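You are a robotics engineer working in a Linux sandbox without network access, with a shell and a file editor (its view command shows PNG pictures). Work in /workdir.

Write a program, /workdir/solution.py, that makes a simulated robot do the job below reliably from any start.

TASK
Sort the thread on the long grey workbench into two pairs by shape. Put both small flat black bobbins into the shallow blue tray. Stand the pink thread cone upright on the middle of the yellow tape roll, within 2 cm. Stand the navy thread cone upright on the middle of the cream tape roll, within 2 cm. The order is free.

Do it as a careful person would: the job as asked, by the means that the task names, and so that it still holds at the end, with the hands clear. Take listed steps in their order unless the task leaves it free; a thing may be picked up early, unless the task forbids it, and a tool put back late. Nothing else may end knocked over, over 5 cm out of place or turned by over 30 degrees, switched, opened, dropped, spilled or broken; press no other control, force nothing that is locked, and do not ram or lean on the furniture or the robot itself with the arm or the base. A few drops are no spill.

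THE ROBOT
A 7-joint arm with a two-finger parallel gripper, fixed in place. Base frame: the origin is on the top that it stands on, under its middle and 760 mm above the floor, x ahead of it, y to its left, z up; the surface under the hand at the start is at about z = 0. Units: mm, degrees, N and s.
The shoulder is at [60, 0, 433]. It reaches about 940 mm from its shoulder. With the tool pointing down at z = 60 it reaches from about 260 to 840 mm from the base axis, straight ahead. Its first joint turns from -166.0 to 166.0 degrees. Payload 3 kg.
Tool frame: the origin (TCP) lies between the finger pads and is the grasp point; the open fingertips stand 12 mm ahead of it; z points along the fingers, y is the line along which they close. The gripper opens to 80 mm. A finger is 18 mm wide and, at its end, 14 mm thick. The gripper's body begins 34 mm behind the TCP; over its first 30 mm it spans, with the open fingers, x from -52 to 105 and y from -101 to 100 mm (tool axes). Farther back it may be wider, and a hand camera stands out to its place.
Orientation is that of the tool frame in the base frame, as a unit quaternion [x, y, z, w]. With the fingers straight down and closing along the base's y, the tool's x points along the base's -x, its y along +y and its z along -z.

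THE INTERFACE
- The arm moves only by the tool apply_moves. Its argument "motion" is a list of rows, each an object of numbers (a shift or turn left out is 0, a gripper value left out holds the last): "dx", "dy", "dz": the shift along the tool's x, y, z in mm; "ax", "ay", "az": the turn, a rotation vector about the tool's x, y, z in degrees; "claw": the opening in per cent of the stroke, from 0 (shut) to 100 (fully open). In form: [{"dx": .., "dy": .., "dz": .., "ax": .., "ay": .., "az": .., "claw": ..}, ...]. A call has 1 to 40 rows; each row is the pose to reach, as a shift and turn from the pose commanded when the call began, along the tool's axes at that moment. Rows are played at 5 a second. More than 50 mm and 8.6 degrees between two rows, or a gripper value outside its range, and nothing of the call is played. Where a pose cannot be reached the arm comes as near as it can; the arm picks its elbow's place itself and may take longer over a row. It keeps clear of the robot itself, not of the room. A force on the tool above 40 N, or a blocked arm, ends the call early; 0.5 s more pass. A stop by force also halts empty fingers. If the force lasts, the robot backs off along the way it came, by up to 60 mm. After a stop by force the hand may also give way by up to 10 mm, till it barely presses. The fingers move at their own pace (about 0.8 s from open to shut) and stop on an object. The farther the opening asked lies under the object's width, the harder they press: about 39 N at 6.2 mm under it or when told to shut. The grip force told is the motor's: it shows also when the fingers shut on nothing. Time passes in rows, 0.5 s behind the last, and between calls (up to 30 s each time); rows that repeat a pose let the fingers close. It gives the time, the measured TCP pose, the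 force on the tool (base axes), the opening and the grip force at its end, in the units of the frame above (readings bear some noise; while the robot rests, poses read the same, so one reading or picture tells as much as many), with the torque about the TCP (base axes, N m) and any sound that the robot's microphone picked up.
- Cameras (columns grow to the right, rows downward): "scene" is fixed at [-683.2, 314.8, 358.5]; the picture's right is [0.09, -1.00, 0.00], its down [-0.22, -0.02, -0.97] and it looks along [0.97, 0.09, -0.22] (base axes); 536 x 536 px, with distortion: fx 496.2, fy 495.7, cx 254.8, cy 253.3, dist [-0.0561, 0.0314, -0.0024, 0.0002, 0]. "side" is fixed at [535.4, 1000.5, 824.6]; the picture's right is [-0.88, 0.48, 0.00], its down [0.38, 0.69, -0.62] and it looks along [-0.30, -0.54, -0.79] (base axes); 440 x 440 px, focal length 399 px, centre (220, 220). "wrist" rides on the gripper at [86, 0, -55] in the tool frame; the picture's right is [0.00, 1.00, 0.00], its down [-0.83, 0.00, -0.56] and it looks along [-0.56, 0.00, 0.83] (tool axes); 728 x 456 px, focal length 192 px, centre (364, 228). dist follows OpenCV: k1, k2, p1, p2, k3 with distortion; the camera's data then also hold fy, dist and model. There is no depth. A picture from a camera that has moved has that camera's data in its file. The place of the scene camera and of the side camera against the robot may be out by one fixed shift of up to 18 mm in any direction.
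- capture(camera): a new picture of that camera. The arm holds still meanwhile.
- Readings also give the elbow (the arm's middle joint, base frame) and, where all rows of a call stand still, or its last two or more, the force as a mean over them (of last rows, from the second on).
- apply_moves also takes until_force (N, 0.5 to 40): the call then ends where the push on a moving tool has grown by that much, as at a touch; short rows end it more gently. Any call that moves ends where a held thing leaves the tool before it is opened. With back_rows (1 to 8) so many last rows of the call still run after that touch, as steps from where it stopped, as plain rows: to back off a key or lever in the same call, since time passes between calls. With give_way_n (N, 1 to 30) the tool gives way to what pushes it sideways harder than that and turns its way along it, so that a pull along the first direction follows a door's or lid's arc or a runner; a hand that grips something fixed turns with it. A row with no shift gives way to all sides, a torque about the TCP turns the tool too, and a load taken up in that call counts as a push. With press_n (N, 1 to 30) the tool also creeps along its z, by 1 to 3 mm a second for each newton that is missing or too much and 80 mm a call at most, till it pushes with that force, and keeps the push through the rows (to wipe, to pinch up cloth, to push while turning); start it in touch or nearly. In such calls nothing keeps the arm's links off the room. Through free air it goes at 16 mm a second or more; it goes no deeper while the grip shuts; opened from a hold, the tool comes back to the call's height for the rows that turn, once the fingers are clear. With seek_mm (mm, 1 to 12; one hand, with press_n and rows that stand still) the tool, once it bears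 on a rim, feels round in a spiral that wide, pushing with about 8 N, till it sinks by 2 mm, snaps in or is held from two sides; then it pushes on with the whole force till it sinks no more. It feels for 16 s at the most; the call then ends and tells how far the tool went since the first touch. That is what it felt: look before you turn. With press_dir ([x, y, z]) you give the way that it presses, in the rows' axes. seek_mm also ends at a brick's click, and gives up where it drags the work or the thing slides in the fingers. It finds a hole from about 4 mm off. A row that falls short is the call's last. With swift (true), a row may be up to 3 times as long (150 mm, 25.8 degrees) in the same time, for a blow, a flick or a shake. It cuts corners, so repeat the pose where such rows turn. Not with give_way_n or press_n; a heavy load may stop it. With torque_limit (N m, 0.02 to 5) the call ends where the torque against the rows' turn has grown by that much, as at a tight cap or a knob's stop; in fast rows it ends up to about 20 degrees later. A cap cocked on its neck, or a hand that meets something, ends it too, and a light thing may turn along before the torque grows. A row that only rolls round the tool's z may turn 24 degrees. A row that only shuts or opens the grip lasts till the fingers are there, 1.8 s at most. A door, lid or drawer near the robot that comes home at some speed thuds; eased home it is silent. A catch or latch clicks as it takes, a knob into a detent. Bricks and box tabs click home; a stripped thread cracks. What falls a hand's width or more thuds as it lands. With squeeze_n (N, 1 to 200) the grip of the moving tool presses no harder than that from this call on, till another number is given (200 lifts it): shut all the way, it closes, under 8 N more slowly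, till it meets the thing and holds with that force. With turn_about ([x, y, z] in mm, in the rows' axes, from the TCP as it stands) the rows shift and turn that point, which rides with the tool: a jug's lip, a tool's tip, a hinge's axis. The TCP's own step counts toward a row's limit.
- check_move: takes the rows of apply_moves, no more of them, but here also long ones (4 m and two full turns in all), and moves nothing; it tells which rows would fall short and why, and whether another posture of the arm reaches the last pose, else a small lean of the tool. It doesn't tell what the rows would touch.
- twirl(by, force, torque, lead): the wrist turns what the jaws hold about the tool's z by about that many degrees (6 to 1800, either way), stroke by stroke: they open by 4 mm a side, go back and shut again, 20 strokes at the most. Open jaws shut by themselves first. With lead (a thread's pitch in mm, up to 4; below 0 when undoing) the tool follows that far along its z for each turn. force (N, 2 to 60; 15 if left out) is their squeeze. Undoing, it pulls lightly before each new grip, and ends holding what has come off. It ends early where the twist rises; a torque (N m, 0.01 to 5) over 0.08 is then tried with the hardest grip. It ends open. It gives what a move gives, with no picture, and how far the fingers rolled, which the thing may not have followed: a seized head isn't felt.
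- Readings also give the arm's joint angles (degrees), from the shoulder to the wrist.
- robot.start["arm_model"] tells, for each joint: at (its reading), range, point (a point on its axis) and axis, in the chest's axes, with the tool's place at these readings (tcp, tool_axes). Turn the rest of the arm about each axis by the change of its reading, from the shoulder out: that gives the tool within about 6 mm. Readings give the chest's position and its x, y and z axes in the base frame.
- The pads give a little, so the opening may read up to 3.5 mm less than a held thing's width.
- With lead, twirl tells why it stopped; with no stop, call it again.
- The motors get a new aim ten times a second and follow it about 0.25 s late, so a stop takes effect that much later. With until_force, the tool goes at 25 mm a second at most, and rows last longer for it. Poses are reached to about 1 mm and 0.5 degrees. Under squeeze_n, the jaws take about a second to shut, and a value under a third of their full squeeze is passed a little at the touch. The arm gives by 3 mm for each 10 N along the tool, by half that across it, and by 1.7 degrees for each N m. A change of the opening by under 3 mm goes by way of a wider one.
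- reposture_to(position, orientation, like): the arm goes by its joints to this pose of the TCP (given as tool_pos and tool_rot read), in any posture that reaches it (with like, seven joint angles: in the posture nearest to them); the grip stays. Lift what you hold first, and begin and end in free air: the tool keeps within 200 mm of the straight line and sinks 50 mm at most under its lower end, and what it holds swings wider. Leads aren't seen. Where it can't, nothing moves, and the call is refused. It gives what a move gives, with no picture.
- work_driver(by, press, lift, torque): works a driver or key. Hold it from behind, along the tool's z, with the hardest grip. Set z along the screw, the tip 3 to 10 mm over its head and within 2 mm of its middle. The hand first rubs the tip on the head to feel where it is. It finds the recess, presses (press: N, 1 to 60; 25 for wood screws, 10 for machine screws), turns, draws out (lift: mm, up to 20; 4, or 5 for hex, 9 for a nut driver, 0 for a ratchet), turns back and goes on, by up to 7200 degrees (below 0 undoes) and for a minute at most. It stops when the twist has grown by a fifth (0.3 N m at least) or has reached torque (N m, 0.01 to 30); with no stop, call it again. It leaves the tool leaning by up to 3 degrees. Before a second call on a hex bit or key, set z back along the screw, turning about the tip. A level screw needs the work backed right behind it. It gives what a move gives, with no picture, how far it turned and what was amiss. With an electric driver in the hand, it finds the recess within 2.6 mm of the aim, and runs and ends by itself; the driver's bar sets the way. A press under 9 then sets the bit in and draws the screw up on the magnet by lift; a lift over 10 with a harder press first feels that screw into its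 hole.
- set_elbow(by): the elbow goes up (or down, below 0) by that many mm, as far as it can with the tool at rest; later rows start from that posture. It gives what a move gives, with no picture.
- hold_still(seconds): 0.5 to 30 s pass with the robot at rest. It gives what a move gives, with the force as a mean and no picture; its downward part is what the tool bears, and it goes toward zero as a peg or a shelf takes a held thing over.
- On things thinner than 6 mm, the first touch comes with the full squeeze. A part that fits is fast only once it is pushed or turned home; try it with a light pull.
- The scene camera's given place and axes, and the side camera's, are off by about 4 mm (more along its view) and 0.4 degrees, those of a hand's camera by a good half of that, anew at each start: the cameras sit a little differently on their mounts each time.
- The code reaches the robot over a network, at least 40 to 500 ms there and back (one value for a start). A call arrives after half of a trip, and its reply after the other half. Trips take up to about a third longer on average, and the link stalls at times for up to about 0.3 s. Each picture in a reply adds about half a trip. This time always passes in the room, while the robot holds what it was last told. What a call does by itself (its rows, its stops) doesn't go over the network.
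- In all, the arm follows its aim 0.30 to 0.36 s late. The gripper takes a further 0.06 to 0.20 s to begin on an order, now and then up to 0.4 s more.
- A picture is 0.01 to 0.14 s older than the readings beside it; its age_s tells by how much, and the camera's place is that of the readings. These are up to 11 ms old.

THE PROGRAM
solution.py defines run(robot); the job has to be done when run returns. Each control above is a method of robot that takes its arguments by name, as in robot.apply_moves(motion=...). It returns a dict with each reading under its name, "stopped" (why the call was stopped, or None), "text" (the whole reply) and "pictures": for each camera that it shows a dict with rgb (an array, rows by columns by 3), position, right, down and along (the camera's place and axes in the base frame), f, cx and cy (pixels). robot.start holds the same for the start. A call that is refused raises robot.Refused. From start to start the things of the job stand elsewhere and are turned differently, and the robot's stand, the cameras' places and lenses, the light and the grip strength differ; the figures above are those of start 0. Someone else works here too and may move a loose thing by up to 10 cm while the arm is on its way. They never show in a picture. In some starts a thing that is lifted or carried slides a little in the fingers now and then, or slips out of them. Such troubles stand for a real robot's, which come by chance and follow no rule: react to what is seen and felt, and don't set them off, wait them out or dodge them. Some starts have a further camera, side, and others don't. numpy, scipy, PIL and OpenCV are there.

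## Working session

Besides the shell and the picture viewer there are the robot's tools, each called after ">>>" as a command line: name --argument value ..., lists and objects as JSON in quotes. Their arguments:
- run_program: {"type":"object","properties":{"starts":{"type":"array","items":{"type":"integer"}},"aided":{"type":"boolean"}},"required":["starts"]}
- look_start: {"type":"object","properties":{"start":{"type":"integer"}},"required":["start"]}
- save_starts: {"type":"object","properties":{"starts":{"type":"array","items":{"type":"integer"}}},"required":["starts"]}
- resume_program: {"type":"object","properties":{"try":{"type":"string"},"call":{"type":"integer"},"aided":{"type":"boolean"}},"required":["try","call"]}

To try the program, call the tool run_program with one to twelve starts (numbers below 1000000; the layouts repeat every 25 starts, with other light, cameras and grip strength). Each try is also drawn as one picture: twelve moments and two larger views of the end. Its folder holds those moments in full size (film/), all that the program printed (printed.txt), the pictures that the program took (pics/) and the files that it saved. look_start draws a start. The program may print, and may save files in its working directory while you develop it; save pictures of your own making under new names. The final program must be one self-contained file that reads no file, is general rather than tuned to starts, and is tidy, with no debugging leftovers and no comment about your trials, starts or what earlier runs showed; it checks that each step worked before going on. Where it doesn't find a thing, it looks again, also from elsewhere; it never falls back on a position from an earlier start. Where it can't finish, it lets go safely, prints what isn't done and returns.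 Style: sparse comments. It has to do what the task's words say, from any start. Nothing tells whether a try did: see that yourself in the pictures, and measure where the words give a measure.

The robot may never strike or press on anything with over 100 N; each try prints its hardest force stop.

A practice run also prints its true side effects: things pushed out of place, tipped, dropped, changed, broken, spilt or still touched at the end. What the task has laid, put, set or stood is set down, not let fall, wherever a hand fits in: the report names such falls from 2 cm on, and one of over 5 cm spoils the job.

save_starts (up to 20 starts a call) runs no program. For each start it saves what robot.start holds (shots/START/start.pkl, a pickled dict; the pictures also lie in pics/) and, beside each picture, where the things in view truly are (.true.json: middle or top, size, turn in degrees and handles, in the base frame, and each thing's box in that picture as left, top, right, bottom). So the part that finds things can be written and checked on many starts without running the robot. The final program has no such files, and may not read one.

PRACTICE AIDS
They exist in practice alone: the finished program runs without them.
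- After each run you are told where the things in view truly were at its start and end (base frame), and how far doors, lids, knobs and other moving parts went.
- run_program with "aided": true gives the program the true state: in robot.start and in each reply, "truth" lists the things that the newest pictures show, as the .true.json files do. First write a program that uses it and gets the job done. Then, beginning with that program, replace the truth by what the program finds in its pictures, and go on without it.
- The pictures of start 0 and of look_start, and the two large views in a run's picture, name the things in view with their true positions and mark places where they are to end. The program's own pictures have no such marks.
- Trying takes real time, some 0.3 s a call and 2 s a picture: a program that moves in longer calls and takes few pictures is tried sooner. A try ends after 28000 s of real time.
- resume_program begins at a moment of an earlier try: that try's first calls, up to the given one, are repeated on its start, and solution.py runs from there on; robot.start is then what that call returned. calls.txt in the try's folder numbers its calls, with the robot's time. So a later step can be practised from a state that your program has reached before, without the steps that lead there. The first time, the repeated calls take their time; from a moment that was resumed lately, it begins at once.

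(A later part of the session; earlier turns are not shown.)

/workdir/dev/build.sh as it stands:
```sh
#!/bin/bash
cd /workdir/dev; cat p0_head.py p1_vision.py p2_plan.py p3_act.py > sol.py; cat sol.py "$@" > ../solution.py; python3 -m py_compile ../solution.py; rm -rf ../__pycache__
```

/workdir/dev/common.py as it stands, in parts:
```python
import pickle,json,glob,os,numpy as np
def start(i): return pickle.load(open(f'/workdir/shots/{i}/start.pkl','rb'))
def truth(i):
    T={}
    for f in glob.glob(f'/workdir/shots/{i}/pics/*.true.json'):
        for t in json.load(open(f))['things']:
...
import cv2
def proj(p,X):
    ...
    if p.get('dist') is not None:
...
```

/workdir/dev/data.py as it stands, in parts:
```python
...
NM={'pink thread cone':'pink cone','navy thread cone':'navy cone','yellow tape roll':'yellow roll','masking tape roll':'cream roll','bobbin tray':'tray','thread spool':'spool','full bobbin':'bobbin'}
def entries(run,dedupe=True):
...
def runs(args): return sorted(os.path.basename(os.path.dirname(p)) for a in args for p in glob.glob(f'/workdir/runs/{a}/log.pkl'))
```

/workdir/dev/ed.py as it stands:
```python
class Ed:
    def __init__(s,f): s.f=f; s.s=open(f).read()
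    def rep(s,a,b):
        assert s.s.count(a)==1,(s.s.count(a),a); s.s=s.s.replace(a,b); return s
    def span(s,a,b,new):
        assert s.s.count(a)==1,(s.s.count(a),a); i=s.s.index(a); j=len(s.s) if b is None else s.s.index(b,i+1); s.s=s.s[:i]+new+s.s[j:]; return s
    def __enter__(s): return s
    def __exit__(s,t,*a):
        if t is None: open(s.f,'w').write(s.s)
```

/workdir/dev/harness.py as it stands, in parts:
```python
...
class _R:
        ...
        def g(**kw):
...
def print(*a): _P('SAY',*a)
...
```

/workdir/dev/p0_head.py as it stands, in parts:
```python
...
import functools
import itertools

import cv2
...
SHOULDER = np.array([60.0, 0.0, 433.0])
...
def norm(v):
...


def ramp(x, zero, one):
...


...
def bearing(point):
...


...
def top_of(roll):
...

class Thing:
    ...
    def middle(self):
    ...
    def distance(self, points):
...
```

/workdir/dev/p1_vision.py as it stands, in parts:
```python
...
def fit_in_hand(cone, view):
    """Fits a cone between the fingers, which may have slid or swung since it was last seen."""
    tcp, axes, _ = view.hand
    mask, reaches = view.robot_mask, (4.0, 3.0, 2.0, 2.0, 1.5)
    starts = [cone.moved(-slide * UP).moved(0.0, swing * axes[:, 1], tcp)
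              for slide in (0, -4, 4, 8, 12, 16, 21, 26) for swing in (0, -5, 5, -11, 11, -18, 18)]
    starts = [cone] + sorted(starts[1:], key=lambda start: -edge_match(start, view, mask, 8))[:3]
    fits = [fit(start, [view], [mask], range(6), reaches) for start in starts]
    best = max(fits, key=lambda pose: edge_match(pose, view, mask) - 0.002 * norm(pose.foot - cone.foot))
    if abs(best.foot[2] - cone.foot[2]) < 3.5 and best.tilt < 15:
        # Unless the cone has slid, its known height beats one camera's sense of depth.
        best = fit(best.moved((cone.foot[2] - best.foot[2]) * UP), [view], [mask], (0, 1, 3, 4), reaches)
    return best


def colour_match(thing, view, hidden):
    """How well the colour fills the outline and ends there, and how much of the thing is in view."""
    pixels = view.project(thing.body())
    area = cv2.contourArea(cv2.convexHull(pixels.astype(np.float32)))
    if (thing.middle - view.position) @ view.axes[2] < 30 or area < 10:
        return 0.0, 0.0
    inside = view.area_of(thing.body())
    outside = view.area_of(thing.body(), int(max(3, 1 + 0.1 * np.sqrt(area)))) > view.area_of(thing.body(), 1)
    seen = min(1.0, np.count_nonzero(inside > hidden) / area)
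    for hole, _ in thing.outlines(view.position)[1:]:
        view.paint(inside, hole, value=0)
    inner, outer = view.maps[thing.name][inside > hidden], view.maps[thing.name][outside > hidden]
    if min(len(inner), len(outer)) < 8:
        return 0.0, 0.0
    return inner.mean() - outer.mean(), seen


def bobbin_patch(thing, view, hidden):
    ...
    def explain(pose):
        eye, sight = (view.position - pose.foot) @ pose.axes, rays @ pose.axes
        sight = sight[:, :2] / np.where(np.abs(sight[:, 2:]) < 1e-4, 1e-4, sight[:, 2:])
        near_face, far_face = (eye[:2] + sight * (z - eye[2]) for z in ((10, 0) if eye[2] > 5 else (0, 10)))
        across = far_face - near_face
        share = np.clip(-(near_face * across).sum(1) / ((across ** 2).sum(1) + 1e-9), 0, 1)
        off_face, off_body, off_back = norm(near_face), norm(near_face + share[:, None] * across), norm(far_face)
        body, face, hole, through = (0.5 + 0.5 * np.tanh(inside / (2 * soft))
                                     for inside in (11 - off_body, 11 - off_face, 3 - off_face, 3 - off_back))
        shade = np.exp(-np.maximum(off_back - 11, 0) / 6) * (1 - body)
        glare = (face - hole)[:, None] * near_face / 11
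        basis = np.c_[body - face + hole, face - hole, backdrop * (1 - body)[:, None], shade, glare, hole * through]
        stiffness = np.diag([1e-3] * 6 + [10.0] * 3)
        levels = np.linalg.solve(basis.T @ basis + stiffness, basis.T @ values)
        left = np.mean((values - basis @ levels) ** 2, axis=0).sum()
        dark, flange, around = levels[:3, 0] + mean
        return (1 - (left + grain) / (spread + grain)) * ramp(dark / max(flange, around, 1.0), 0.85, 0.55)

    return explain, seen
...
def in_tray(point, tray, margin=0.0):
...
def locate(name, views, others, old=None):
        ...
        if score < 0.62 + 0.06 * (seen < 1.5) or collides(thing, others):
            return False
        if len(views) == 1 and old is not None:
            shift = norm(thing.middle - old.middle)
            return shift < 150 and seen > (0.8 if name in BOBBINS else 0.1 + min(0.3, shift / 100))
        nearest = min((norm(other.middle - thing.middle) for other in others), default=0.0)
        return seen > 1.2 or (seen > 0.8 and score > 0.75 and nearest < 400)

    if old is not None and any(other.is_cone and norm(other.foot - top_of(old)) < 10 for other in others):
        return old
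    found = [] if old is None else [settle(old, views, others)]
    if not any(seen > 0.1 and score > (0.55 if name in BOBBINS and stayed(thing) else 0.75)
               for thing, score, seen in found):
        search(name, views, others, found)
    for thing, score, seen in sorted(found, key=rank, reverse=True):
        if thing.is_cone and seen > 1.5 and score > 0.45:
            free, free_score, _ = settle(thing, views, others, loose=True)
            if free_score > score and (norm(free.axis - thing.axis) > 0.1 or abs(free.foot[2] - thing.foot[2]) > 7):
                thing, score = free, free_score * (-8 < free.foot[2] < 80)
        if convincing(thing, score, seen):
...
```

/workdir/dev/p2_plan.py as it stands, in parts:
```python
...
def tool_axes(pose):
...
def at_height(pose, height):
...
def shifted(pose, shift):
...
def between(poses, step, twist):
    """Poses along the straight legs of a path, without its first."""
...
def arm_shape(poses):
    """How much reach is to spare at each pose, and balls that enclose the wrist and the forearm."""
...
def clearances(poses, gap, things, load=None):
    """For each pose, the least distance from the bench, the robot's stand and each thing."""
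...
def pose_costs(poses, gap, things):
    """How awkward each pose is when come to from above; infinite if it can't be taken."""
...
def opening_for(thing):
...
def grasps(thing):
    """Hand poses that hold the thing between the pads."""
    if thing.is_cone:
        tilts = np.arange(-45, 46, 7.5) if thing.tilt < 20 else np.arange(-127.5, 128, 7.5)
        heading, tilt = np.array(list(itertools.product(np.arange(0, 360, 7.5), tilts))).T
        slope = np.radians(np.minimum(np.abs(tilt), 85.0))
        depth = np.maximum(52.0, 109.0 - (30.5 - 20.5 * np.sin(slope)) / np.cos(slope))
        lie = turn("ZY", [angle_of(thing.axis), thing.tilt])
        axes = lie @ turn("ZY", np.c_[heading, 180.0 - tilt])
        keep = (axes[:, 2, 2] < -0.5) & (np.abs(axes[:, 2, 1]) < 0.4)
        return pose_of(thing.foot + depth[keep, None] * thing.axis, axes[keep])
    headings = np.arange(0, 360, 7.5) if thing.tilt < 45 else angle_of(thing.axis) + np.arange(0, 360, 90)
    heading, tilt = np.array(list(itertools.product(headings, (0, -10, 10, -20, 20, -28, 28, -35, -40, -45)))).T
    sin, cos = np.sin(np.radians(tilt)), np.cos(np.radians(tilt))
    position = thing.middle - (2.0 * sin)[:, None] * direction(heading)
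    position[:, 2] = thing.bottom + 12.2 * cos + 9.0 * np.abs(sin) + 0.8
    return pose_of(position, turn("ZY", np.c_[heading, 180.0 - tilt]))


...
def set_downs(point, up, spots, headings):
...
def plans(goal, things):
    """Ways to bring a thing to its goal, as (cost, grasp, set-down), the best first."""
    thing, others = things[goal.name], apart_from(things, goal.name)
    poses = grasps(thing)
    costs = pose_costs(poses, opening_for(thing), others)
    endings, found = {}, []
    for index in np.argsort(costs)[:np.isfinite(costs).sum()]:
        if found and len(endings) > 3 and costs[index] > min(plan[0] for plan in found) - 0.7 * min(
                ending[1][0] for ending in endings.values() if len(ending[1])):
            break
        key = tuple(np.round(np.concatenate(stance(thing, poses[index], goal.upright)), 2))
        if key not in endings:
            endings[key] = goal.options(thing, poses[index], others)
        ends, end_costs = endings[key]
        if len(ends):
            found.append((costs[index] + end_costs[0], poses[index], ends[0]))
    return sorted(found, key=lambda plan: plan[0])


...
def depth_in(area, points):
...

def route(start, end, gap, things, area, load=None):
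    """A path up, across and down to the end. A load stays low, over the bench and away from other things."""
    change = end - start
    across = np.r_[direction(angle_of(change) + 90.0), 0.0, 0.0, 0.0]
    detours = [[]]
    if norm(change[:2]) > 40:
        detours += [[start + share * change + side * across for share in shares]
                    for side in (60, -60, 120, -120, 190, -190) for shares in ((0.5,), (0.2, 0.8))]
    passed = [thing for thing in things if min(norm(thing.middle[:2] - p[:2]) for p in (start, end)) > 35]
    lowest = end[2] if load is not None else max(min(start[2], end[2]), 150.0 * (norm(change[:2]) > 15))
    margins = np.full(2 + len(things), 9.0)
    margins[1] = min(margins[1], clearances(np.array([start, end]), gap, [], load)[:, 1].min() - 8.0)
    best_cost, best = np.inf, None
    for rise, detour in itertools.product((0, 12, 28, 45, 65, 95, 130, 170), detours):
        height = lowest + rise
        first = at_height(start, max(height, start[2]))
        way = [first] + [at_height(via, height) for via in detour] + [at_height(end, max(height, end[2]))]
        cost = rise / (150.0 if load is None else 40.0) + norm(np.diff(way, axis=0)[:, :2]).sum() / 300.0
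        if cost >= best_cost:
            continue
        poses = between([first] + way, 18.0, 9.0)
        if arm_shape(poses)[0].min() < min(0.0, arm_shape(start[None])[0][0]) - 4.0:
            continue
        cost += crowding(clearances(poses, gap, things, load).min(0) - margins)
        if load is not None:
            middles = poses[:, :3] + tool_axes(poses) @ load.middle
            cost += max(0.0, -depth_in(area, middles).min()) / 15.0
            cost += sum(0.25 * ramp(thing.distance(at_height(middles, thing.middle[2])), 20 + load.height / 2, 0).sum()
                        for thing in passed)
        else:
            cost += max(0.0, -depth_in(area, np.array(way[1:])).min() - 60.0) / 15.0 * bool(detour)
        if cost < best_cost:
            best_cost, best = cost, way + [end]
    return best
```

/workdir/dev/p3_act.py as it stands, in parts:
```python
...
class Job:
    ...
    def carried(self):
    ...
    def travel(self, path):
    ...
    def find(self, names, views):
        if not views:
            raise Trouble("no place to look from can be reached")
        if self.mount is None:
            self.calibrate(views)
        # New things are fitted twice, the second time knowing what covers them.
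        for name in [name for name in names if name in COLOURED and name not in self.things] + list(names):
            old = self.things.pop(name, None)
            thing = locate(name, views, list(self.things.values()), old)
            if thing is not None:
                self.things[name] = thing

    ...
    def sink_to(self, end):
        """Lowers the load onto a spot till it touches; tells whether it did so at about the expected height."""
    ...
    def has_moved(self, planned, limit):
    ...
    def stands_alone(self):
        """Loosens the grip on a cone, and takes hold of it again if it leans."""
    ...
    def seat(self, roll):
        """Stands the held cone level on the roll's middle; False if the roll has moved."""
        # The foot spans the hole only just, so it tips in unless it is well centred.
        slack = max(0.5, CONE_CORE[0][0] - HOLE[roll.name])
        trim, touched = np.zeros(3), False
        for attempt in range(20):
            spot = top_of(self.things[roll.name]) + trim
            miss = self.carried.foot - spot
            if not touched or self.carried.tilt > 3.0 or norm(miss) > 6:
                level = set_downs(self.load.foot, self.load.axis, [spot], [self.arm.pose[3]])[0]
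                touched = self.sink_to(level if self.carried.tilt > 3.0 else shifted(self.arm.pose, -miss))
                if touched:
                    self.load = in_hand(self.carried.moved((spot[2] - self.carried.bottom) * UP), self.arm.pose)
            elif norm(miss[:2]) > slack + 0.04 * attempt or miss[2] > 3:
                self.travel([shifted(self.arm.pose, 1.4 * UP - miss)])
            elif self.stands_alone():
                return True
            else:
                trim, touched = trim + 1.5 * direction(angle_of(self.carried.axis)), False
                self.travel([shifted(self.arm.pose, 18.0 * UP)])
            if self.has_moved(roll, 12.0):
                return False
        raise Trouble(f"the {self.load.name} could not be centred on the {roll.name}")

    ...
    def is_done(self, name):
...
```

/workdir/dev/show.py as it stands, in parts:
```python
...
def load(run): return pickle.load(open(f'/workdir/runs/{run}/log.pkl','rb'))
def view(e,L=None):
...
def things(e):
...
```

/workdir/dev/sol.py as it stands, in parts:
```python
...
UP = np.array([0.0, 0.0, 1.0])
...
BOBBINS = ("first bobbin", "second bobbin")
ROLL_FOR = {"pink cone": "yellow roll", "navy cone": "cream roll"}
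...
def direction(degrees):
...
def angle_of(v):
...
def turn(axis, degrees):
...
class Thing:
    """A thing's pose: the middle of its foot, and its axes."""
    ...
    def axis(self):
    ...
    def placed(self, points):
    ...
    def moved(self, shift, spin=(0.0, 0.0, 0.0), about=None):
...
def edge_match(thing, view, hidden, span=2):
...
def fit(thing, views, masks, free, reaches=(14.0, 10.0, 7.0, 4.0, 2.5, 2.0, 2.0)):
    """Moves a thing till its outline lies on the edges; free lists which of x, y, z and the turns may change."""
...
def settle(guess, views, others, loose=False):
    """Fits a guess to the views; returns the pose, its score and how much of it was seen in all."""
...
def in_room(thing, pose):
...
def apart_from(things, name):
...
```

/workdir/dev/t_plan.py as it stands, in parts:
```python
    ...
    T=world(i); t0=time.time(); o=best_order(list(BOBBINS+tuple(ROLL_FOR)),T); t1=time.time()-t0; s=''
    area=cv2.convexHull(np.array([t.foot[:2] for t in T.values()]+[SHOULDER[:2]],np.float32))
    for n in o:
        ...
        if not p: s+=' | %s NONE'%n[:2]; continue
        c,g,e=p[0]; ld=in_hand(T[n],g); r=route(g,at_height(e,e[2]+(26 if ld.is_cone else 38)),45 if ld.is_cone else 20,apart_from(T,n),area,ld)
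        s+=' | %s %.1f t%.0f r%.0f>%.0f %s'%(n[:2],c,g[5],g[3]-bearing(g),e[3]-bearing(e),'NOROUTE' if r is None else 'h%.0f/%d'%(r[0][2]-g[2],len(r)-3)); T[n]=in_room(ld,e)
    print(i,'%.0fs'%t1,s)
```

View /workdir/pics/z.png

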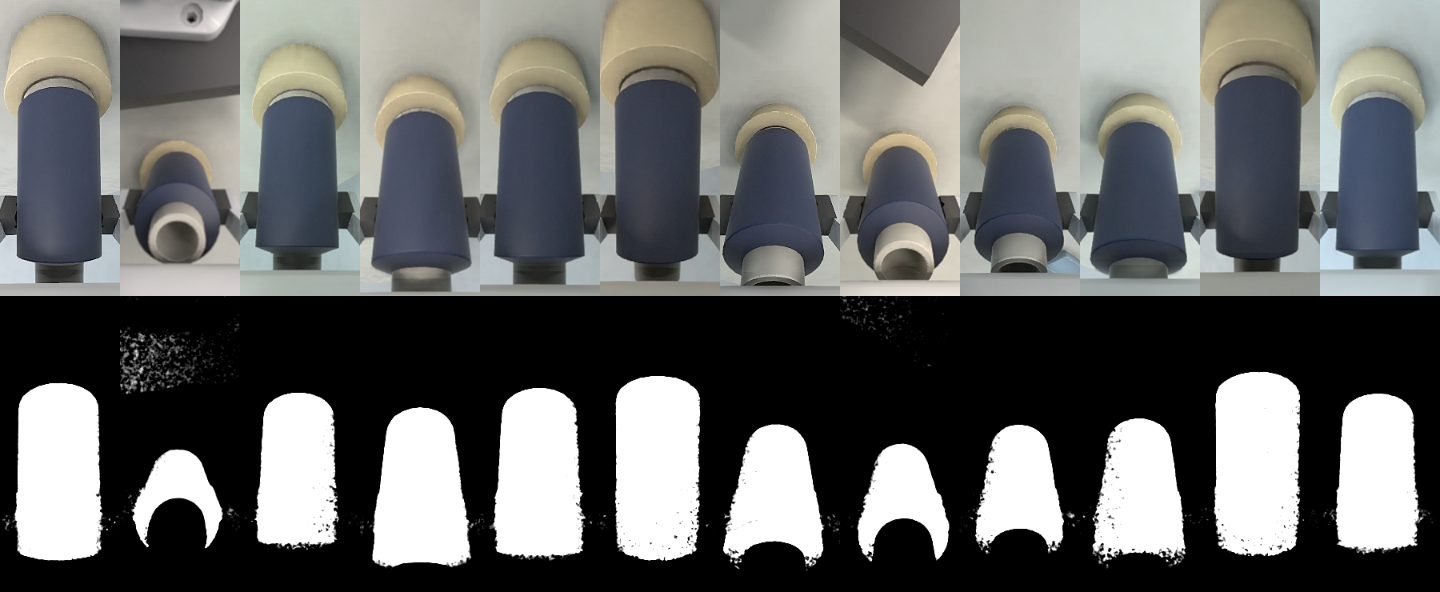

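```bash
cd /workdir/dev; cat > t_hand.py <<'E'
from data import *
R=(4.0,3.0,2.0,2.0,1.5)
for run in runs(sys.argv[1:]):
    L=load(run)
    for i,e in enumerate(L):
        if not(e['load'] and e['load'][0] in ROLL_FOR and not L[i-1]['load']): continue
        v=view(e); c=in_room(Thing(*e['load']),e['pose']); m=v.robot_mask
        t=[t for t in e['truth'] if NM.get(t['name'])==c.name][0]
        H=turn('z',e['pose'][3]); s=''
        for free in (None,(0,1),(0,1,2),(0,1,3,4),range(6)):
            f=c if free is None else fit(c,[v],[m],free,R)
            s+=' | %.2f %s %s'%(edge_match(f,v,m),(f.foot+54.6*f.axis-t['centre'])@H,'' if free is None or len(free)<4 else np.degrees(f.axis@H)[:2])
        print(run[9:],c.name[:2],int(e['pose'][5]),'T%d'%t.get('tilt',0),s.replace('  ',' '))
E
OMP_NUM_THREADS=1 python3 t_hand.py '018*' '015*'
```

```text
0 pi 0 T0  | 0.24 [ 0.1 0.5 -0.1] | 0.28 [-0.3 0.2 -0.1] | 0.28 [-0.6 0.2 0.2] | 0.29 [-0.4 0.1 -0.1] [ 0.3 -0.1] | 0.29 [-0.6 0.2 0.1] [ 0.1 -0.1]
0 na 37 T0  | 0.49 [ 0.2 -0.5 0.3] | 0.55 [-0.2 -0.5 0.3] | 0.58 [-0.1 -0.5 -0. ] | 0.56 [ 0.3 -0.4 0.3] [2. 0.] | 0.59 [ 0.1 -0.4 0. ] [0.6 0.1]
13 pi -37 T0  | 0.35 [ 1. -0.3 0. ] | 0.47 [ 0.2 -0.  0. ] | 0.47 [ 0.3 0. -0.3] | 0.52 [ 0.4 -0.6 0. ] [0.2 0.6] | 0.52 [ 0.4 -0.6 -0.2] [0.3 0.6]
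13 na 29 T0  | 0.54 [ 0.2 0.2 -0.5] | 0.56 [ 0.1 0.1 -0.5] | 0.60 [ 0.5 0.1 -1.1] | 0.55 [ 0.5 0.2 -0.5] [1.6 0.6] | 0.62 [ 0.9 0.2 -1.1] [1.9 0.3]
16 pi 22 T0  | 0.55 [-0.3 0.4 -0.3] | 0.57 [-0.3 0.2 -0.3] | 0.58 [-0.1 0.2 -0.7] | 0.58 [ 0.1 0.3 -0.3] [0.8 0.4] | 0.59 [ 0.1 0.3 -0.7] [0.2 0.4]
16 na -29 T0  | 0.19 [ 0. -0.5 0.6] | 0.33 [0.2 0.5 0.6] | 0.33 [-0.3 0.4 1.8] | 0.34 [0.5 0.5 0.6] [-0.6 0. ] | 0.36 [0.2 0.5 2. ] [-0.9 -0. ]
5 pi 0 T0  | 0.27 [-0.1 0.4 0.3] | 0.32 [-1.  0.7 0.3] | 0.32 [-1.  0.7 0.3] | 0.32 [-1.  0.7 0.3] [ 0. -0.] | 0.33 [-0.6 0.7 -0.3] [ 0.7 -0. ]
5 na 22 T1  | 0.41 [-0.1 -0.1 0.3] | 0.52 [-1. -0.1 0.3] | 0.56 [-0.4 -0.2 -0.9] | 0.49 [-2.1 -0.2 0.3] [-2.7 -0.3] | 0.58 [-0.3 -0.3 -0.9] [ 0.1 -0.4]
17 pi 0 T0  | 0.27 [-0.5 0.3 -0.1] | 0.28 [-0.6 0. -0.1] | 0.28 [-0.6 0. -0.1] | 0.28 [-0.6 -0. -0.1] [ 0. -0.2] | 0.28 [-0.5 0. -0.2] [ 0.1 -0.1]
17 na 22 T0  | 0.46 [ 0.7 -0.3 0.2] | 0.47 [ 0.6 -0.5 0.2] | 0.48 [ 1.7 -0.6 -1.7] | 0.47 [ 0.6 -0.5 0.2] [-0. -0.3] | 0.48 [ 1.8 -0.7 -1.5] [ 0.4 -0.5]
18 pi -7 T0  | 0.24 [0.4 0.4 0.4] | 0.38 [-0.7 0.2 0.4] | 0.39 [-1.2 0.3 0.8] | 0.40 [-0.9 0.3 0.4] [ 0.4 -0.1] | 0.40 [-1.1 0.3 0.7] [ 0.1 -0.1]
18 na 7 T0  | 0.32 [1. 0.3 0.4] | 0.41 [0.1 0. 0.4] | 0.41 [0.2 0. 0.4] | 0.42 [0.1 0.1 0.4] [-0.2 0.2] | 0.42 [ 0.7 0.1 -0. ] [0.7 0.2]
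19 pi 0 T0  | 0.30 [-0.7 0.3 -0.3] | 0.31 [-0.6 0.5 -0.3] | 0.32 [-1.  0.5 -0.1] | 0.33 [-0.8 0.5 -0.3] [ 0.2 -0.1] | 0.33 [-0.9 0.4 -0.3] [ 0.3 -0.1]
19 na 22 T0  | 0.56 [ 0.2 0.2 -0.1] | 0.56 [ 0.2 0.4 -0.1] | 0.57 [ 0.3 0.4 -0.4] | 0.56 [-0.6 0.4 -0.1] [-2.  0.1] | 0.57 [ 0.3 0.4 -0.5] [-0.2 0.1]
2 pi -7 T0  | 0.30 [-0.3 -0.2 0.8] | 0.39 [-1.2 0.  0.8] | 0.41 [-0.6 -0.  0.3] | 0.41 [-0.8 -0.  0.8] [-0.3 0. ] | 0.41 [-0.7 -0.  0.5] [-0. 0.]
2 na 37 T0  | 0.44 [-0.2 0. -0.2] | 0.51 [-0.6 -0.2 -0.2] | 0.67 [ 0.2 -0.2 -1.3] | 0.46 [ 0.6 -0.3 -0.2] [ 4. -0.3] | 0.66 [ 0.4 -0.3 -1.3] [0.9 0. ]
21 pi 7 T1  | 0.22 [-0.2 0.3 3.3] | 0.23 [-0.5 0.4 3.3] | 0.41 [-0.  0.4 -0.6] | 0.23 [0.4 0.4 3.3] [2.1 0.1] | 0.42 [-0.2 0.4 -0.4] [-0.5 0.1]
21 na -7 T0  | 0.27 [-0.4 0. -0.2] | 0.35 [-1.2 -0.1 -0.2] | 0.37 [-0.6 -0.1 -0.7] | 0.38 [-0.8 -0.1 -0.2] [-0.6 0. ] | 0.37 [-0.8 -0.1 -0.2] [-0.6 0.1]
22 pi 37 T0  | 0.45 [ 0.4 -0.1 0.8] | 0.54 [-0.1 0.4 0.8] | 0.56 [-0.1 0.4 0.6] | 0.57 [0.6 0.4 0.8] [ 2.2 -0.2] | 0.58 [0.6 0.4 0.8] [ 2. -0.2]
22 na -22 T0  | 0.25 [-0.5 0.2 -0.5] | 0.35 [ 0.3 0.5 -0.5] | 0.35 [-0.2 0.5 0.2] | 0.36 [-0.  0.5 -0.5] [ 0.1 -0.2] | 0.35 [-0.  0.5 -0.6] [ 0.2 -0.2]
23 na -7 T0  | 0.09 [ 0.1 -0.2 5. ] | 0.15 [-0.9 -1.1 5. ] | 0.36 [ 0.3 -0.8 0.1] | 0.28 [-2.7 -1.1 5. ] [-3.3 0.4] | 0.36 [-0.2 -0.9 1.1] [-0.8 0.3]
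23 pi 7 T1  | 0.15 [-0.1 -0.7 5.8] | 0.18 [-2.2 -0.2 5.8] | 0.42 [-0.6 -0.4 1.1] | 0.20 [ 0.1 -0.4 5.8] [ 4.6 -0.2] | 0.44 [-0.1 -0.4 0.4] [ 1.2 -0.3]
24 pi 7 T0  | 0.30 [-0.7 0.4 0.5] | 0.31 [-1.2 0.3 0.5] | 0.35 [-0.7 0.3 0. ] | 0.34 [-1.2 0.2 0.5] [-0.9 0.1] | 0.35 [-0.8 0.2 0.1] [-0.2 0.2]
24 na 0 T0  | 0.15 [-0.2 -0.2 -0.3] | 0.27 [-1.6 0.1 -0.3] | 0.30 [-1.  0.1 -0.7] | 0.30 [-1.4 0. -0.3] [-0.5 -0.6] | 0.31 [-0.7 0.1 -1. ] [ 0.3 -0.6]
3 pi -7 T0  | 0.27 [-0.2 -0.2 -0.3] | 0.36 [-0.9 -0.5 -0.3] | 0.36 [-1.1 -0.5 -0.1] | 0.41 [-1. -0.7 -0.3] [0.1 0.3] | 0.41 [-1.3 -0.7 0.2] [-0.2 0.3]
3 na 37 T0  | 0.36 [-0.3 0.1 0.6] | 0.46 [-0.4 0.6 0.6] | 0.57 [ 0.7 0.5 -0.9] | 0.45 [-0.  0.6 0.6] [1.4 0.1] | 0.58 [ 0.9 0.5 -0.9] [1. 0.2]
30 pi 0 T0  | 0.23 [-0.9 0.1 0.1] | 0.24 [-1.3 0.1 0.1] | 0.24 [-1.3 0.1 -0.2] | 0.25 [-1.6 0.2 0.1] [-0.5 0.1] | 0.24 [-2.  0.1 -0.6] [-1.5 0. ]
30 na 22 T0  | 0.46 [-0.4 -0.1 -0.1] | 0.48 [-0.4 -0.3 -0.1] | 0.49 [-0.6 -0.3 0.1] | 0.48 [-0.4 -0.3 -0.1] [-0.  0.1] | 0.49 [-0.4 -0.2 -0.1] [0.1 0.1]
```

```bash
cd /workdir/dev; cat > t_hand2.py <<'E'
from data import *
R=(4.0,3.0,2.0,2.0,1.5); A=[]
for run in runs(sys.argv[1:]):
    L=load(run)
    for name in ROLL_FOR:
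        out=[]
        for i,e in enumerate(L):
            if not(e['load'] and e['load'][0]==name and 'has_moved' in e['stack']): continue
            v=view(e); T=things(e); c=T[name]; m=v.robot_mask
            tr={NM.get(t['name']):np.array(t.get('centre',0)) for t in e['truth']}
            if ROLL_FOR[name] not in tr: continue
            H=turn('z',e['pose'][3]); f6=fit(c,[v],[m],range(6),R); T[name]=f6
            r0=T[ROLL_FOR[name]]; r,sc,seen=settle(r0,[v],apart_from(T,r0.name))
            lv=Thing(name,f6.middle-58.2*UP); z=tr[name][2]-54.6
            f3=fit(lv,[v],[m],(0,1,2),R); f2=fit(lv.moved((z-lv.foot[2])*UP),[v],[m],(0,1),R)
            near=f6.foot+12*UP+31*direction(angle_of(v.position-f6.foot)); ray=near-v.position; fs=f6.moved(ray*(z-f6.foot[2])/ray[2])
            out.append([(((f.foot+54.6*f.axis-tr[name])-(r.middle-tr[r.name]))@H)[:2] for f in (f6,fs,f3,f2)]+[((r.middle-tr[r.name])@H)[:2],[sc*10,seen*10]])
        if out: o=np.mean(out,0); A.append(o); print(run[9:],name[:2],int(e['pose'][5]),len(out),*o)
np.set_printoptions(precision=2); print('mean',*np.mean(A,0)); print('std',*np.std(A,0))
E
sed -i 's/int(e\[.pose.\]\[5\]),len(out)/tl,len(out)/; s/H=turn(.z.,e\[.pose.\]\[3\]);/H=turn("z",e["pose"][3]); tl=int(e["pose"][5]);/' t_hand2.py; OMP_NUM_THREADS=1 python3 t_hand2.py '018*' '015*'
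```

```text
0 pi 0 1 [-0.7 -0.8] [-0.5 -0.8] [-0.1 -0.8] [-0.6 -0.8] [0.5 0.4] [9.7 2.9]
0 na 40 4 [-0.3  0.2] [-0.3  0.2] [0.  0.2] [0.  0.2] [ 0.7 -0.9] [9.8 7. ]
13 pi -37 1 [-0.3  0.3] [-0.3  0.3] [-0.3  0.2] [-0.2  0.2] [ 0.4 -0.2] [9.9 1. ]
13 na 31 2 [0.3 1. ] [-0.5  1. ] [-0.  1.] [-0.6  1. ] [ 0.8 -0.6] [9.7 6.3]
16 pi 24 2 [-0.5  0.1] [-0.8  0.1] [-0.4  0. ] [-0.7  0. ] [0.3 0. ] [9.4 3.8]
16 na -30 7 [ 0.2 -0.2] [ 0.4 -0.2] [-0.2  0.1] [0.2 0.1] [0.3 0.9] [9.3 1.9]
5 pi 0 2 [-1.2 -0.5] [-1.2 -0.5] [-1.5 -0.5] [-1.2 -0.5] [0.6 0.2] [9.4 2.6]
5 na 19 5 [ 0.1 -0.2] [-0.2 -0.2] [-0.8 -0.2] [-1.  -0.1] [0.1 0.2] [9.6 5.3]
17 pi 0 1 [-1.9 -0.6] [-1.6 -0.6] [-1.3 -0.5] [-1.3 -0.5] [1.3 0.2] [9.4 2.9]
17 na 22 2 [ 0.9 -0.5] [ 0.  -0.5] [ 1.  -0.5] [ 0.2 -0.4] [ 0.2 -0. ] [9.8 5.6]
18 pi -7 1 [-1.5 -0.4] [-1.3 -0.4] [-1.4 -0.4] [-0.8 -0.5] [0.5 0.4] [9.5 2.2]
18 na 7 1 [ 1.3 -0.1] [ 1.  -0.1] [ 0.4 -0.1] [ 0.5 -0.1] [0.1 0.1] [9.7 4.3]
19 pi 0 1 [-1.9  0. ] [-1.6  0. ] [-1.7  0.1] [-1.1  0.1] [1.2 0.6] [9.5 2.6]
19 na 22 5 [-0.7 -0.2] [-0.9 -0.2] [ 0.  -0.3] [-0.3 -0.2] [0.6 0.3] [9.7 5.6]
2 pi -7 1 [-1.6  0.1] [-1.3  0.1] [-1.2  0. ] [-1.2  0. ] [0.2 0. ] [9.3 2.3]
2 na 42 5 [ 0.5 -0. ] [-0.5 -0. ] [ 1.3 -0.1] [ 1.1 -0.1] [0.1 0.1] [9.6 7.3]
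21 pi 7 1 [-0.6  0.6] [-0.5  0.6] [-0.3  0.6] [-0.5  0.6] [1.  0.1] [9.4 3. ]
21 na -7 4 [-0.6 -0.5] [-0.6 -0.5] [-0.4 -0.5] [-1.1 -0.5] [0.2 0.3] [9.4 3.4]
22 pi 39 8 [0.2 0.3] [0.9 0.3] [-0.2  0.3] [0.  0.4] [0.3 0.3] [9.8 4.9]
22 na -22 3 [ 0.3 -0.2] [ 0.2 -0.2] [ 0.2 -0.4] [-0.1 -0.4] [-0.1  0.3] [9.6 2.6]
23 pi 7 2 [-0.8 -0.4] [-0.7 -0.4] [-1.5 -0.4] [-0.7 -0.4] [0.4 0.4] [9.5 2.9]
23 na -7 4 [ 0.1 -0.3] [ 0.3 -0.3] [ 0.6 -0.2] [ 0.1 -0.2] [-0.6  0.3] [9.5 3.5]
24 pi 7 2 [-0.9  0.2] [-1.   0.2] [-0.6  0.1] [-0.9  0.1] [-0.3 -0.3] [9.2 3. ]
24 na 0 3 [1.2 0.5] [0.9 0.5] [0.5 0.6] [0.6 0.6] [-1.1 -0.1] [9.5 3.9]
3 pi -7 1 [-1.5  0.5] [-1.1  0.5] [-1.1  0.6] [-0.6  0.6] [ 0.2 -0.6] [9.6 2.6]
3 na 37 2 [0.9 0.2] [-0.8  0.3] [0.9 0.2] [-0.5  0.2] [0.2 0.3] [9.6 6.7]
30 pi 0 2 [-1.9 -0.3] [-1.7 -0.3] [-1.8 -0.3] [-1.7 -0.3] [0.5 0.3] [9.5 2.8]
30 na 22 5 [ 0.2 -0. ] [ 0.3 -0. ] [ 0.1 -0. ] [ 0.2 -0. ] [-0.4 -0.1] [9.6 5.6]
mean [-0.39 -0.03] [-0.49 -0.03] [-0.34 -0.03] [-0.43 -0.03] [0.29 0.11] [9.56 3.87]
std [0.93 0.4 ] [0.75 0.4 ] [0.83 0.4 ] [0.64 0.41] [0.5  0.37] [0.16 1.67]
```

```bash
cd /workdir/dev && python3 - <<'E'
from ed import Ed
with Ed('p0_head.py') as e:
    e.rep('import itertools\n','import heapq\nimport itertools\n')
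with Ed('p1_vision.py') as e:
    e.span('    best = max(fits, key=lambda pose: edge_match','def colour_match','''    return max(fits, key=lambda pose: edge_match(pose, view, mask) - 0.002 * norm(pose.foot - cone.foot))


''')
    e.rep('''    if old is not None and any(other.is_cone and norm(other.foot - top_of(old)) < 10 for other in others):
        return old
    found = [] if old is None else [settle(old, views, others)]
    if not any(seen''','''    covered = old is not None and any(other.is_cone and norm(other.foot - top_of(old)) < 10 for other in others)
    found = [] if old is None else [settle(old, views, others)]
    if covered and len(views) > 1:
        return old
    if not any(seen''')
    e.rep('''    covered = old is not None and any(other.is_cone and norm(other.foot - top_of(old)) < 10 for other in others)
    found = [] if old is None else [settle(old, views, others)]
    if covered and len(views) > 1:
        return old
''','''    found = [] if old is None else [settle(old, views, others)]
''')
with Ed('p2_plan.py') as e:
    e.span('    heading, tilt = np.array(list(itertools.product(headings, (0, -10','    position[:, 2] =','''    holds = [(tilt, 0.0) for tilt in (0, -10, 10, -20, 20, -28, 28, -35, -40, -45)] + [(0, -4.0), (0, 4.0)]
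    heading, tilt, off_centre = np.array([(heading, *hold) for heading in headings for hold in holds]).T
    sin, cos = np.sin(np.radians(tilt)), np.cos(np.radians(tilt))
    position = thing.middle + (off_centre - 2.0 * sin)[:, None] * direction(heading)
''')
    e.rep('''    costs = pose_costs(poses, opening_for(thing), others)
''','''    costs = pose_costs(poses, opening_for(thing), others)
    if not thing.is_cone:
        costs += 0.4 * norm(poses[:, :2] - thing.middle[:2])
''')
    e.span('def route(',None,'''def route(start, end, gap, things, area, load=None):
    """A path up, across and down to the end. A load stays low, over the bench and away from other things."""
    change = end - start
    vias = [shifted(pose, 80.0 * direction(angle_of(change) + k)) for pose in (start, end) for k in range(0, 360, 60)]
    vias += [shifted(start + change / 2, side * direction(angle_of(change) + 90.0)) for side in range(-180, 181, 60)]
    passed = [thing for thing in things if min(norm(thing.middle[:2] - p[:2]) for p in (start, end)) > 35]
    margins = np.full(2 + len(things), 10.0)
    least_spare = min(0.0, arm_shape(start[None])[0][0]) - 4.0
    queue, reached, ticket = [], set(), itertools.count()

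    def risk(leg):
        poses = between([leg[0]] + leg, 18.0, 9.0)
        if arm_shape(poses)[0].min() < least_spare:
            return np.inf
        clear = clearances(poses, gap, things, load) - margins
        cost = np.inf if clear.min() < 0 else 0.3 * (ramp(clear, 14.0, 0.0) ** 2).sum()
        if load is None:
            return cost + 0.1 * ramp(depth_in(area, poses), -60, -120).sum() * (norm(leg[-1][:2] - end[:2]) > 1)
        middles = poses[:, :3] + tool_axes(poses) @ load.middle
        return cost + 0.3 * ramp(depth_in(area, middles), 0, -60).sum() + sum(
            0.25 * ramp(thing.distance(at_height(middles, thing.middle[2])), 20 + load.height / 2, 0).sum()
            for thing in passed)

    def offer(cost, height, way, checked):
        if np.isfinite(cost):
            heapq.heappush(queue, (cost + norm(way[-1][:2] - end[:2]) / 300, next(ticket), cost, height, way, checked))

    margins[1] = min(margins[1], clearances(np.array([start, end]), gap, [], load)[:, 1].min() - 6.0)
    lowest = end[2] if load is not None else max(min(start[2], end[2]), 150.0 * (norm(change[:2]) > 15))
    for rise in (0, 12, 28, 45, 65, 95, 130, 170):
        offer(rise / (150 if load is None else 25), lowest + rise, [at_height(start, max(lowest + rise, start[2]))], False)
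    while queue:
        _, _, cost, height, way, checked = heapq.heappop(queue)
        node = (height, len(way) > 1, *way[-1])
        if node in reached:
            continue
        last = at_height(end, max(height, end[2]))
        if not checked:
            offer(cost + risk(way[-2:]), height, way, True)
        elif len(way) > 1 and np.array_equal(way[-1], last):
            return way + [end]
        else:
            reached.add(node)
            for pose in [last] + [at_height(via, height) for via in vias]:
                offer(cost + 0.1 + norm(pose[:2] - way[-1][:2]) / 300, height, way + [pose], False)
    return None
''')
with Ed('p3_act.py') as e:
    e.span('        trim, touched = np.zeros(3), False','            if self.has_moved(roll','''        trim, rest = np.zeros(3), None
        for attempt in range(20):
            spot = top_of(self.things[roll.name]) + trim
            miss, askew = self.carried.foot - spot, self.carried.tilt > 3.0
            if rest is None or askew or norm(miss) > 6:
                level = set_downs(self.load.foot, self.load.axis, [spot], [self.arm.pose[3]])[0]
                touched = self.sink_to(level if askew else shifted(self.arm.pose, -miss))
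                rest = self.arm.pose[2] if touched else None
            elif norm(miss[:2]) > slack + 0.04 * attempt:
                self.travel([at_height(shifted(self.arm.pose, -miss), rest + 1.3)])
            elif self.stands_alone():
                return True
            else:
                trim, rest = trim + 1.5 * direction(angle_of(self.carried.axis)), None
                self.travel([shifted(self.arm.pose, 18.0 * UP)])
''')
    e.rep('''            old = self.things.pop(name, None)
''','''            if any(roll == name and self.is_done(cone) for cone, roll in ROLL_FOR.items()):
                continue
            old = self.things.pop(name, None)
''')
with Ed('t_plan.py') as e:
    e.rep('(26 if ld.is_cone else 38)','(20 if ld.is_cone else 28)').rep("'%.0fs'%t1","'%.0fs %.0fs'%(t1,time.time()-t0-t1)").rep('[SHOULDER[:2]]','[[0,0]]')
    e.rep("' | %s %.1f t%.0f r%.0f>%.0f %s'%(n[:2],c,g[5],g[3]-bearing(g),e[3]-bearing(e),","' | %s t%.0f %s'%(n[:2],g[5],")
E
./build.sh harness.py; export OMP_NUM_THREADS=1; (python3 t_plan.py 0 1 2 3 4 5 6 7 8 9 10 11 12 > /tmp/a.txt &  python3 t_plan.py 13 14 15 16 17 18 19 20 21 22 23 24 > /tmp/b.txt; wait); cat /tmp/a.txt /tmp/b.txt; python3 t_dbg.py 018_start23 146-146 fi
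```

```text
0 2s 2s  | fi t0 h97/2 | se t0 h44/0 | pi t0 h34/0 | na t38 h65/0
1 2s 1s  | fi t0 h32/0 | pi t0 h34/1 | se t0 h32/0 | na t22 h65/0
2 3s 1s  | fi t-10 h44/0 | pi t-8 h34/0 | na t38 h65/0 | se t0 h44/0
3 2s 2s  | fi t-10 h32/0 | se t0 h32/0 | pi t-8 h34/4 | na t38 h65/0
4 2s 2s  | fi t-10 h32/0 | se t0 h44/0 | pi t-8 h34/2 | na t22 h65/0
5 1s 1s  | fi t-20 h32/1 | pi t0 h34/0 | na t22 h65/0 | se t-45 h44/1
6 2s 1s  | fi t0 h32/1 | se t0 h44/0 | pi t22 h34/0 | na t-8 h65/0
7 2s 1s  | fi t0 h44/1 | se t0 h44/2 | pi t-8 h34/0 | na t15 h65/0
8 2s 1s  | fi t-10 h32/0 | se t0 h44/0 | pi t8 h34/0 | na t0 h65/0
9 2s 2s  | se t-10 h44/2 | na t0 h65/0 | fi t0 h32/1 | pi t15 h34/0
10 2s 1s  | fi t0 h44/0 | se t0 h44/0 | pi t30 h34/0 | na t-22 h65/0
11 2s 1s  | fi t0 h32/0 | se t0 h32/0 | pi t15 h34/0 | na t-8 h65/0
12 2s 1s  | pi t-22 h34/0 | fi t0 h32/0 | se t0 h44/1 | na t30 h65/0
13 2s 1s  | se t0 h32/0 | pi t-38 h34/0 | fi t-20 h32/0 | na t30 h65/0
14 2s 1s  | pi t-8 h34/0 | fi t0 h44/0 | na t-0 h65/0 | se t0 h32/1
15 2s 1s  | fi t0 h32/0 | se t0 h32/1 | pi t-15 h34/0 | na t30 h65/0
16 2s 1s  | fi t0 h44/0 | se t0 h44/0 | pi t22 h34/0 | na t-30 h65/0
17 2s 1s  | fi t10 h44/0 | pi t-0 h34/0 | se t0 h44/0 | na t22 h65/0
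18 2s 2s  | fi t-28 h44/2 | pi t-8 h34/0 | na t8 h65/0 | se t0 h32/0
19 2s 2s  | fi t-10 h32/0 | pi t0 h34/0 | se t0 h77/1 | na t22 h65/0
20 2s 2s  | fi t0 h60/2 | se t0 h44/1 | pi t0 h34/0 | na t0 h65/0
21 2s 2s  | pi t8 h34/2 | fi t0 h32/2 | na t-8 h65/0 | se t10 h32/2
22 2s 1s  | fi t-28 h32/1 | pi t38 h34/0 | se t0 h32/1 | na t-22 h65/0
23 2s 1s  | na t-8 h65/0 | fi t0 h32/0 | pi t7 h34/1 | se t0 h32/0
24 3s 1s  | fi t-10 h32/1 | pi t8 h34/0 | se t0 h44/1 | na t-0 h65/0
first bobbin [673.9 102.9   9.1] tilt 0 sc 0.43 seen 1.00 0.43/1.00
first bobbin [673.8 103.    9. ] tilt 0 sc 0.44 seen 1.00 0.44/1.00
first bobbin [674.1 102.6   9. ] tilt 0 sc 0.42 seen 1.00 0.42/1.00
[146]
```

View /workdir/pics/z.png

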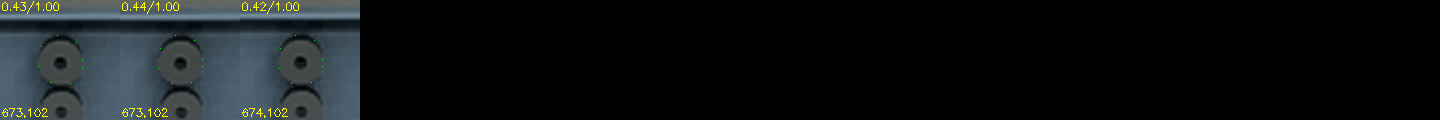

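```bash
cd /workdir/dev && python3 - <<'E'
from ed import Ed
with Ed('p1_vision.py') as e:
    e.rep('''        return (1 - (left + grain) / (spread + grain)) * ramp(dark / max(flange, around, 1.0), 0.85, 0.55)
''','''        darker = ramp(dark / max(flange, around, 1.0), 0.85, 0.55)
        greyer = ramp((levels[2, 1] - levels[1, 1]) / (mean + 1.0), 0.15, 0.35)
        return (1 - (left + grain) / (spread + grain)) * max(darker, greyer)
''')
E
./build.sh harness.py; cat > t_empty.py <<'E'
from data import *
rng=np.random.default_rng(0); T=[];F=[]
for run in runs(sys.argv[1:]):
    for e in entries(run):
        if e['cam']!='wrist' or e['load']: continue
        W=e['W']; tr=W['tray']
        if norm(tr.middle-e['pose'][:3])>420: continue
        v=view(e)
        for n in BOBBINS:
            if in_tray(W[n].middle,tr):
                t,sc,seen=settle(W[n],[v],apart_from(W,n))
                if seen>.5: T.append((sc,run[9:],e['n']))
        g=Thing(BOBBINS[0],tr.placed(np.r_[rng.uniform(-1,1,2)*[36,20],4]))
        if all(norm(W[n].middle-g.middle)>30 for n in BOBBINS):
            t,sc,seen=settle(g,[v],list(W.values()))
            if seen>.5: F.append((sc,run[9:],e['n']))
print(len(T),['%.2f %s %d'%x for x in sorted(T)[:8]]); print(len(F),['%.2f %s %d'%x for x in sorted(F)[::-1][:8]])
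E
OMP_NUM_THREADS=1 python3 t_empty.py '018*'
```

```text
155 ['0.39 23 156', '0.41 2 124', '0.43 17 173', '0.43 3 115', '0.44 23 146', '0.45 17 137', '0.45 18 131', '0.47 24 119']
77 ['0.14 17 14', '0.08 18 35', '0.00 30 95', '0.00 30 50', '0.00 30 48', '0.00 30 41', '0.00 30 11', '0.00 3 69']
```

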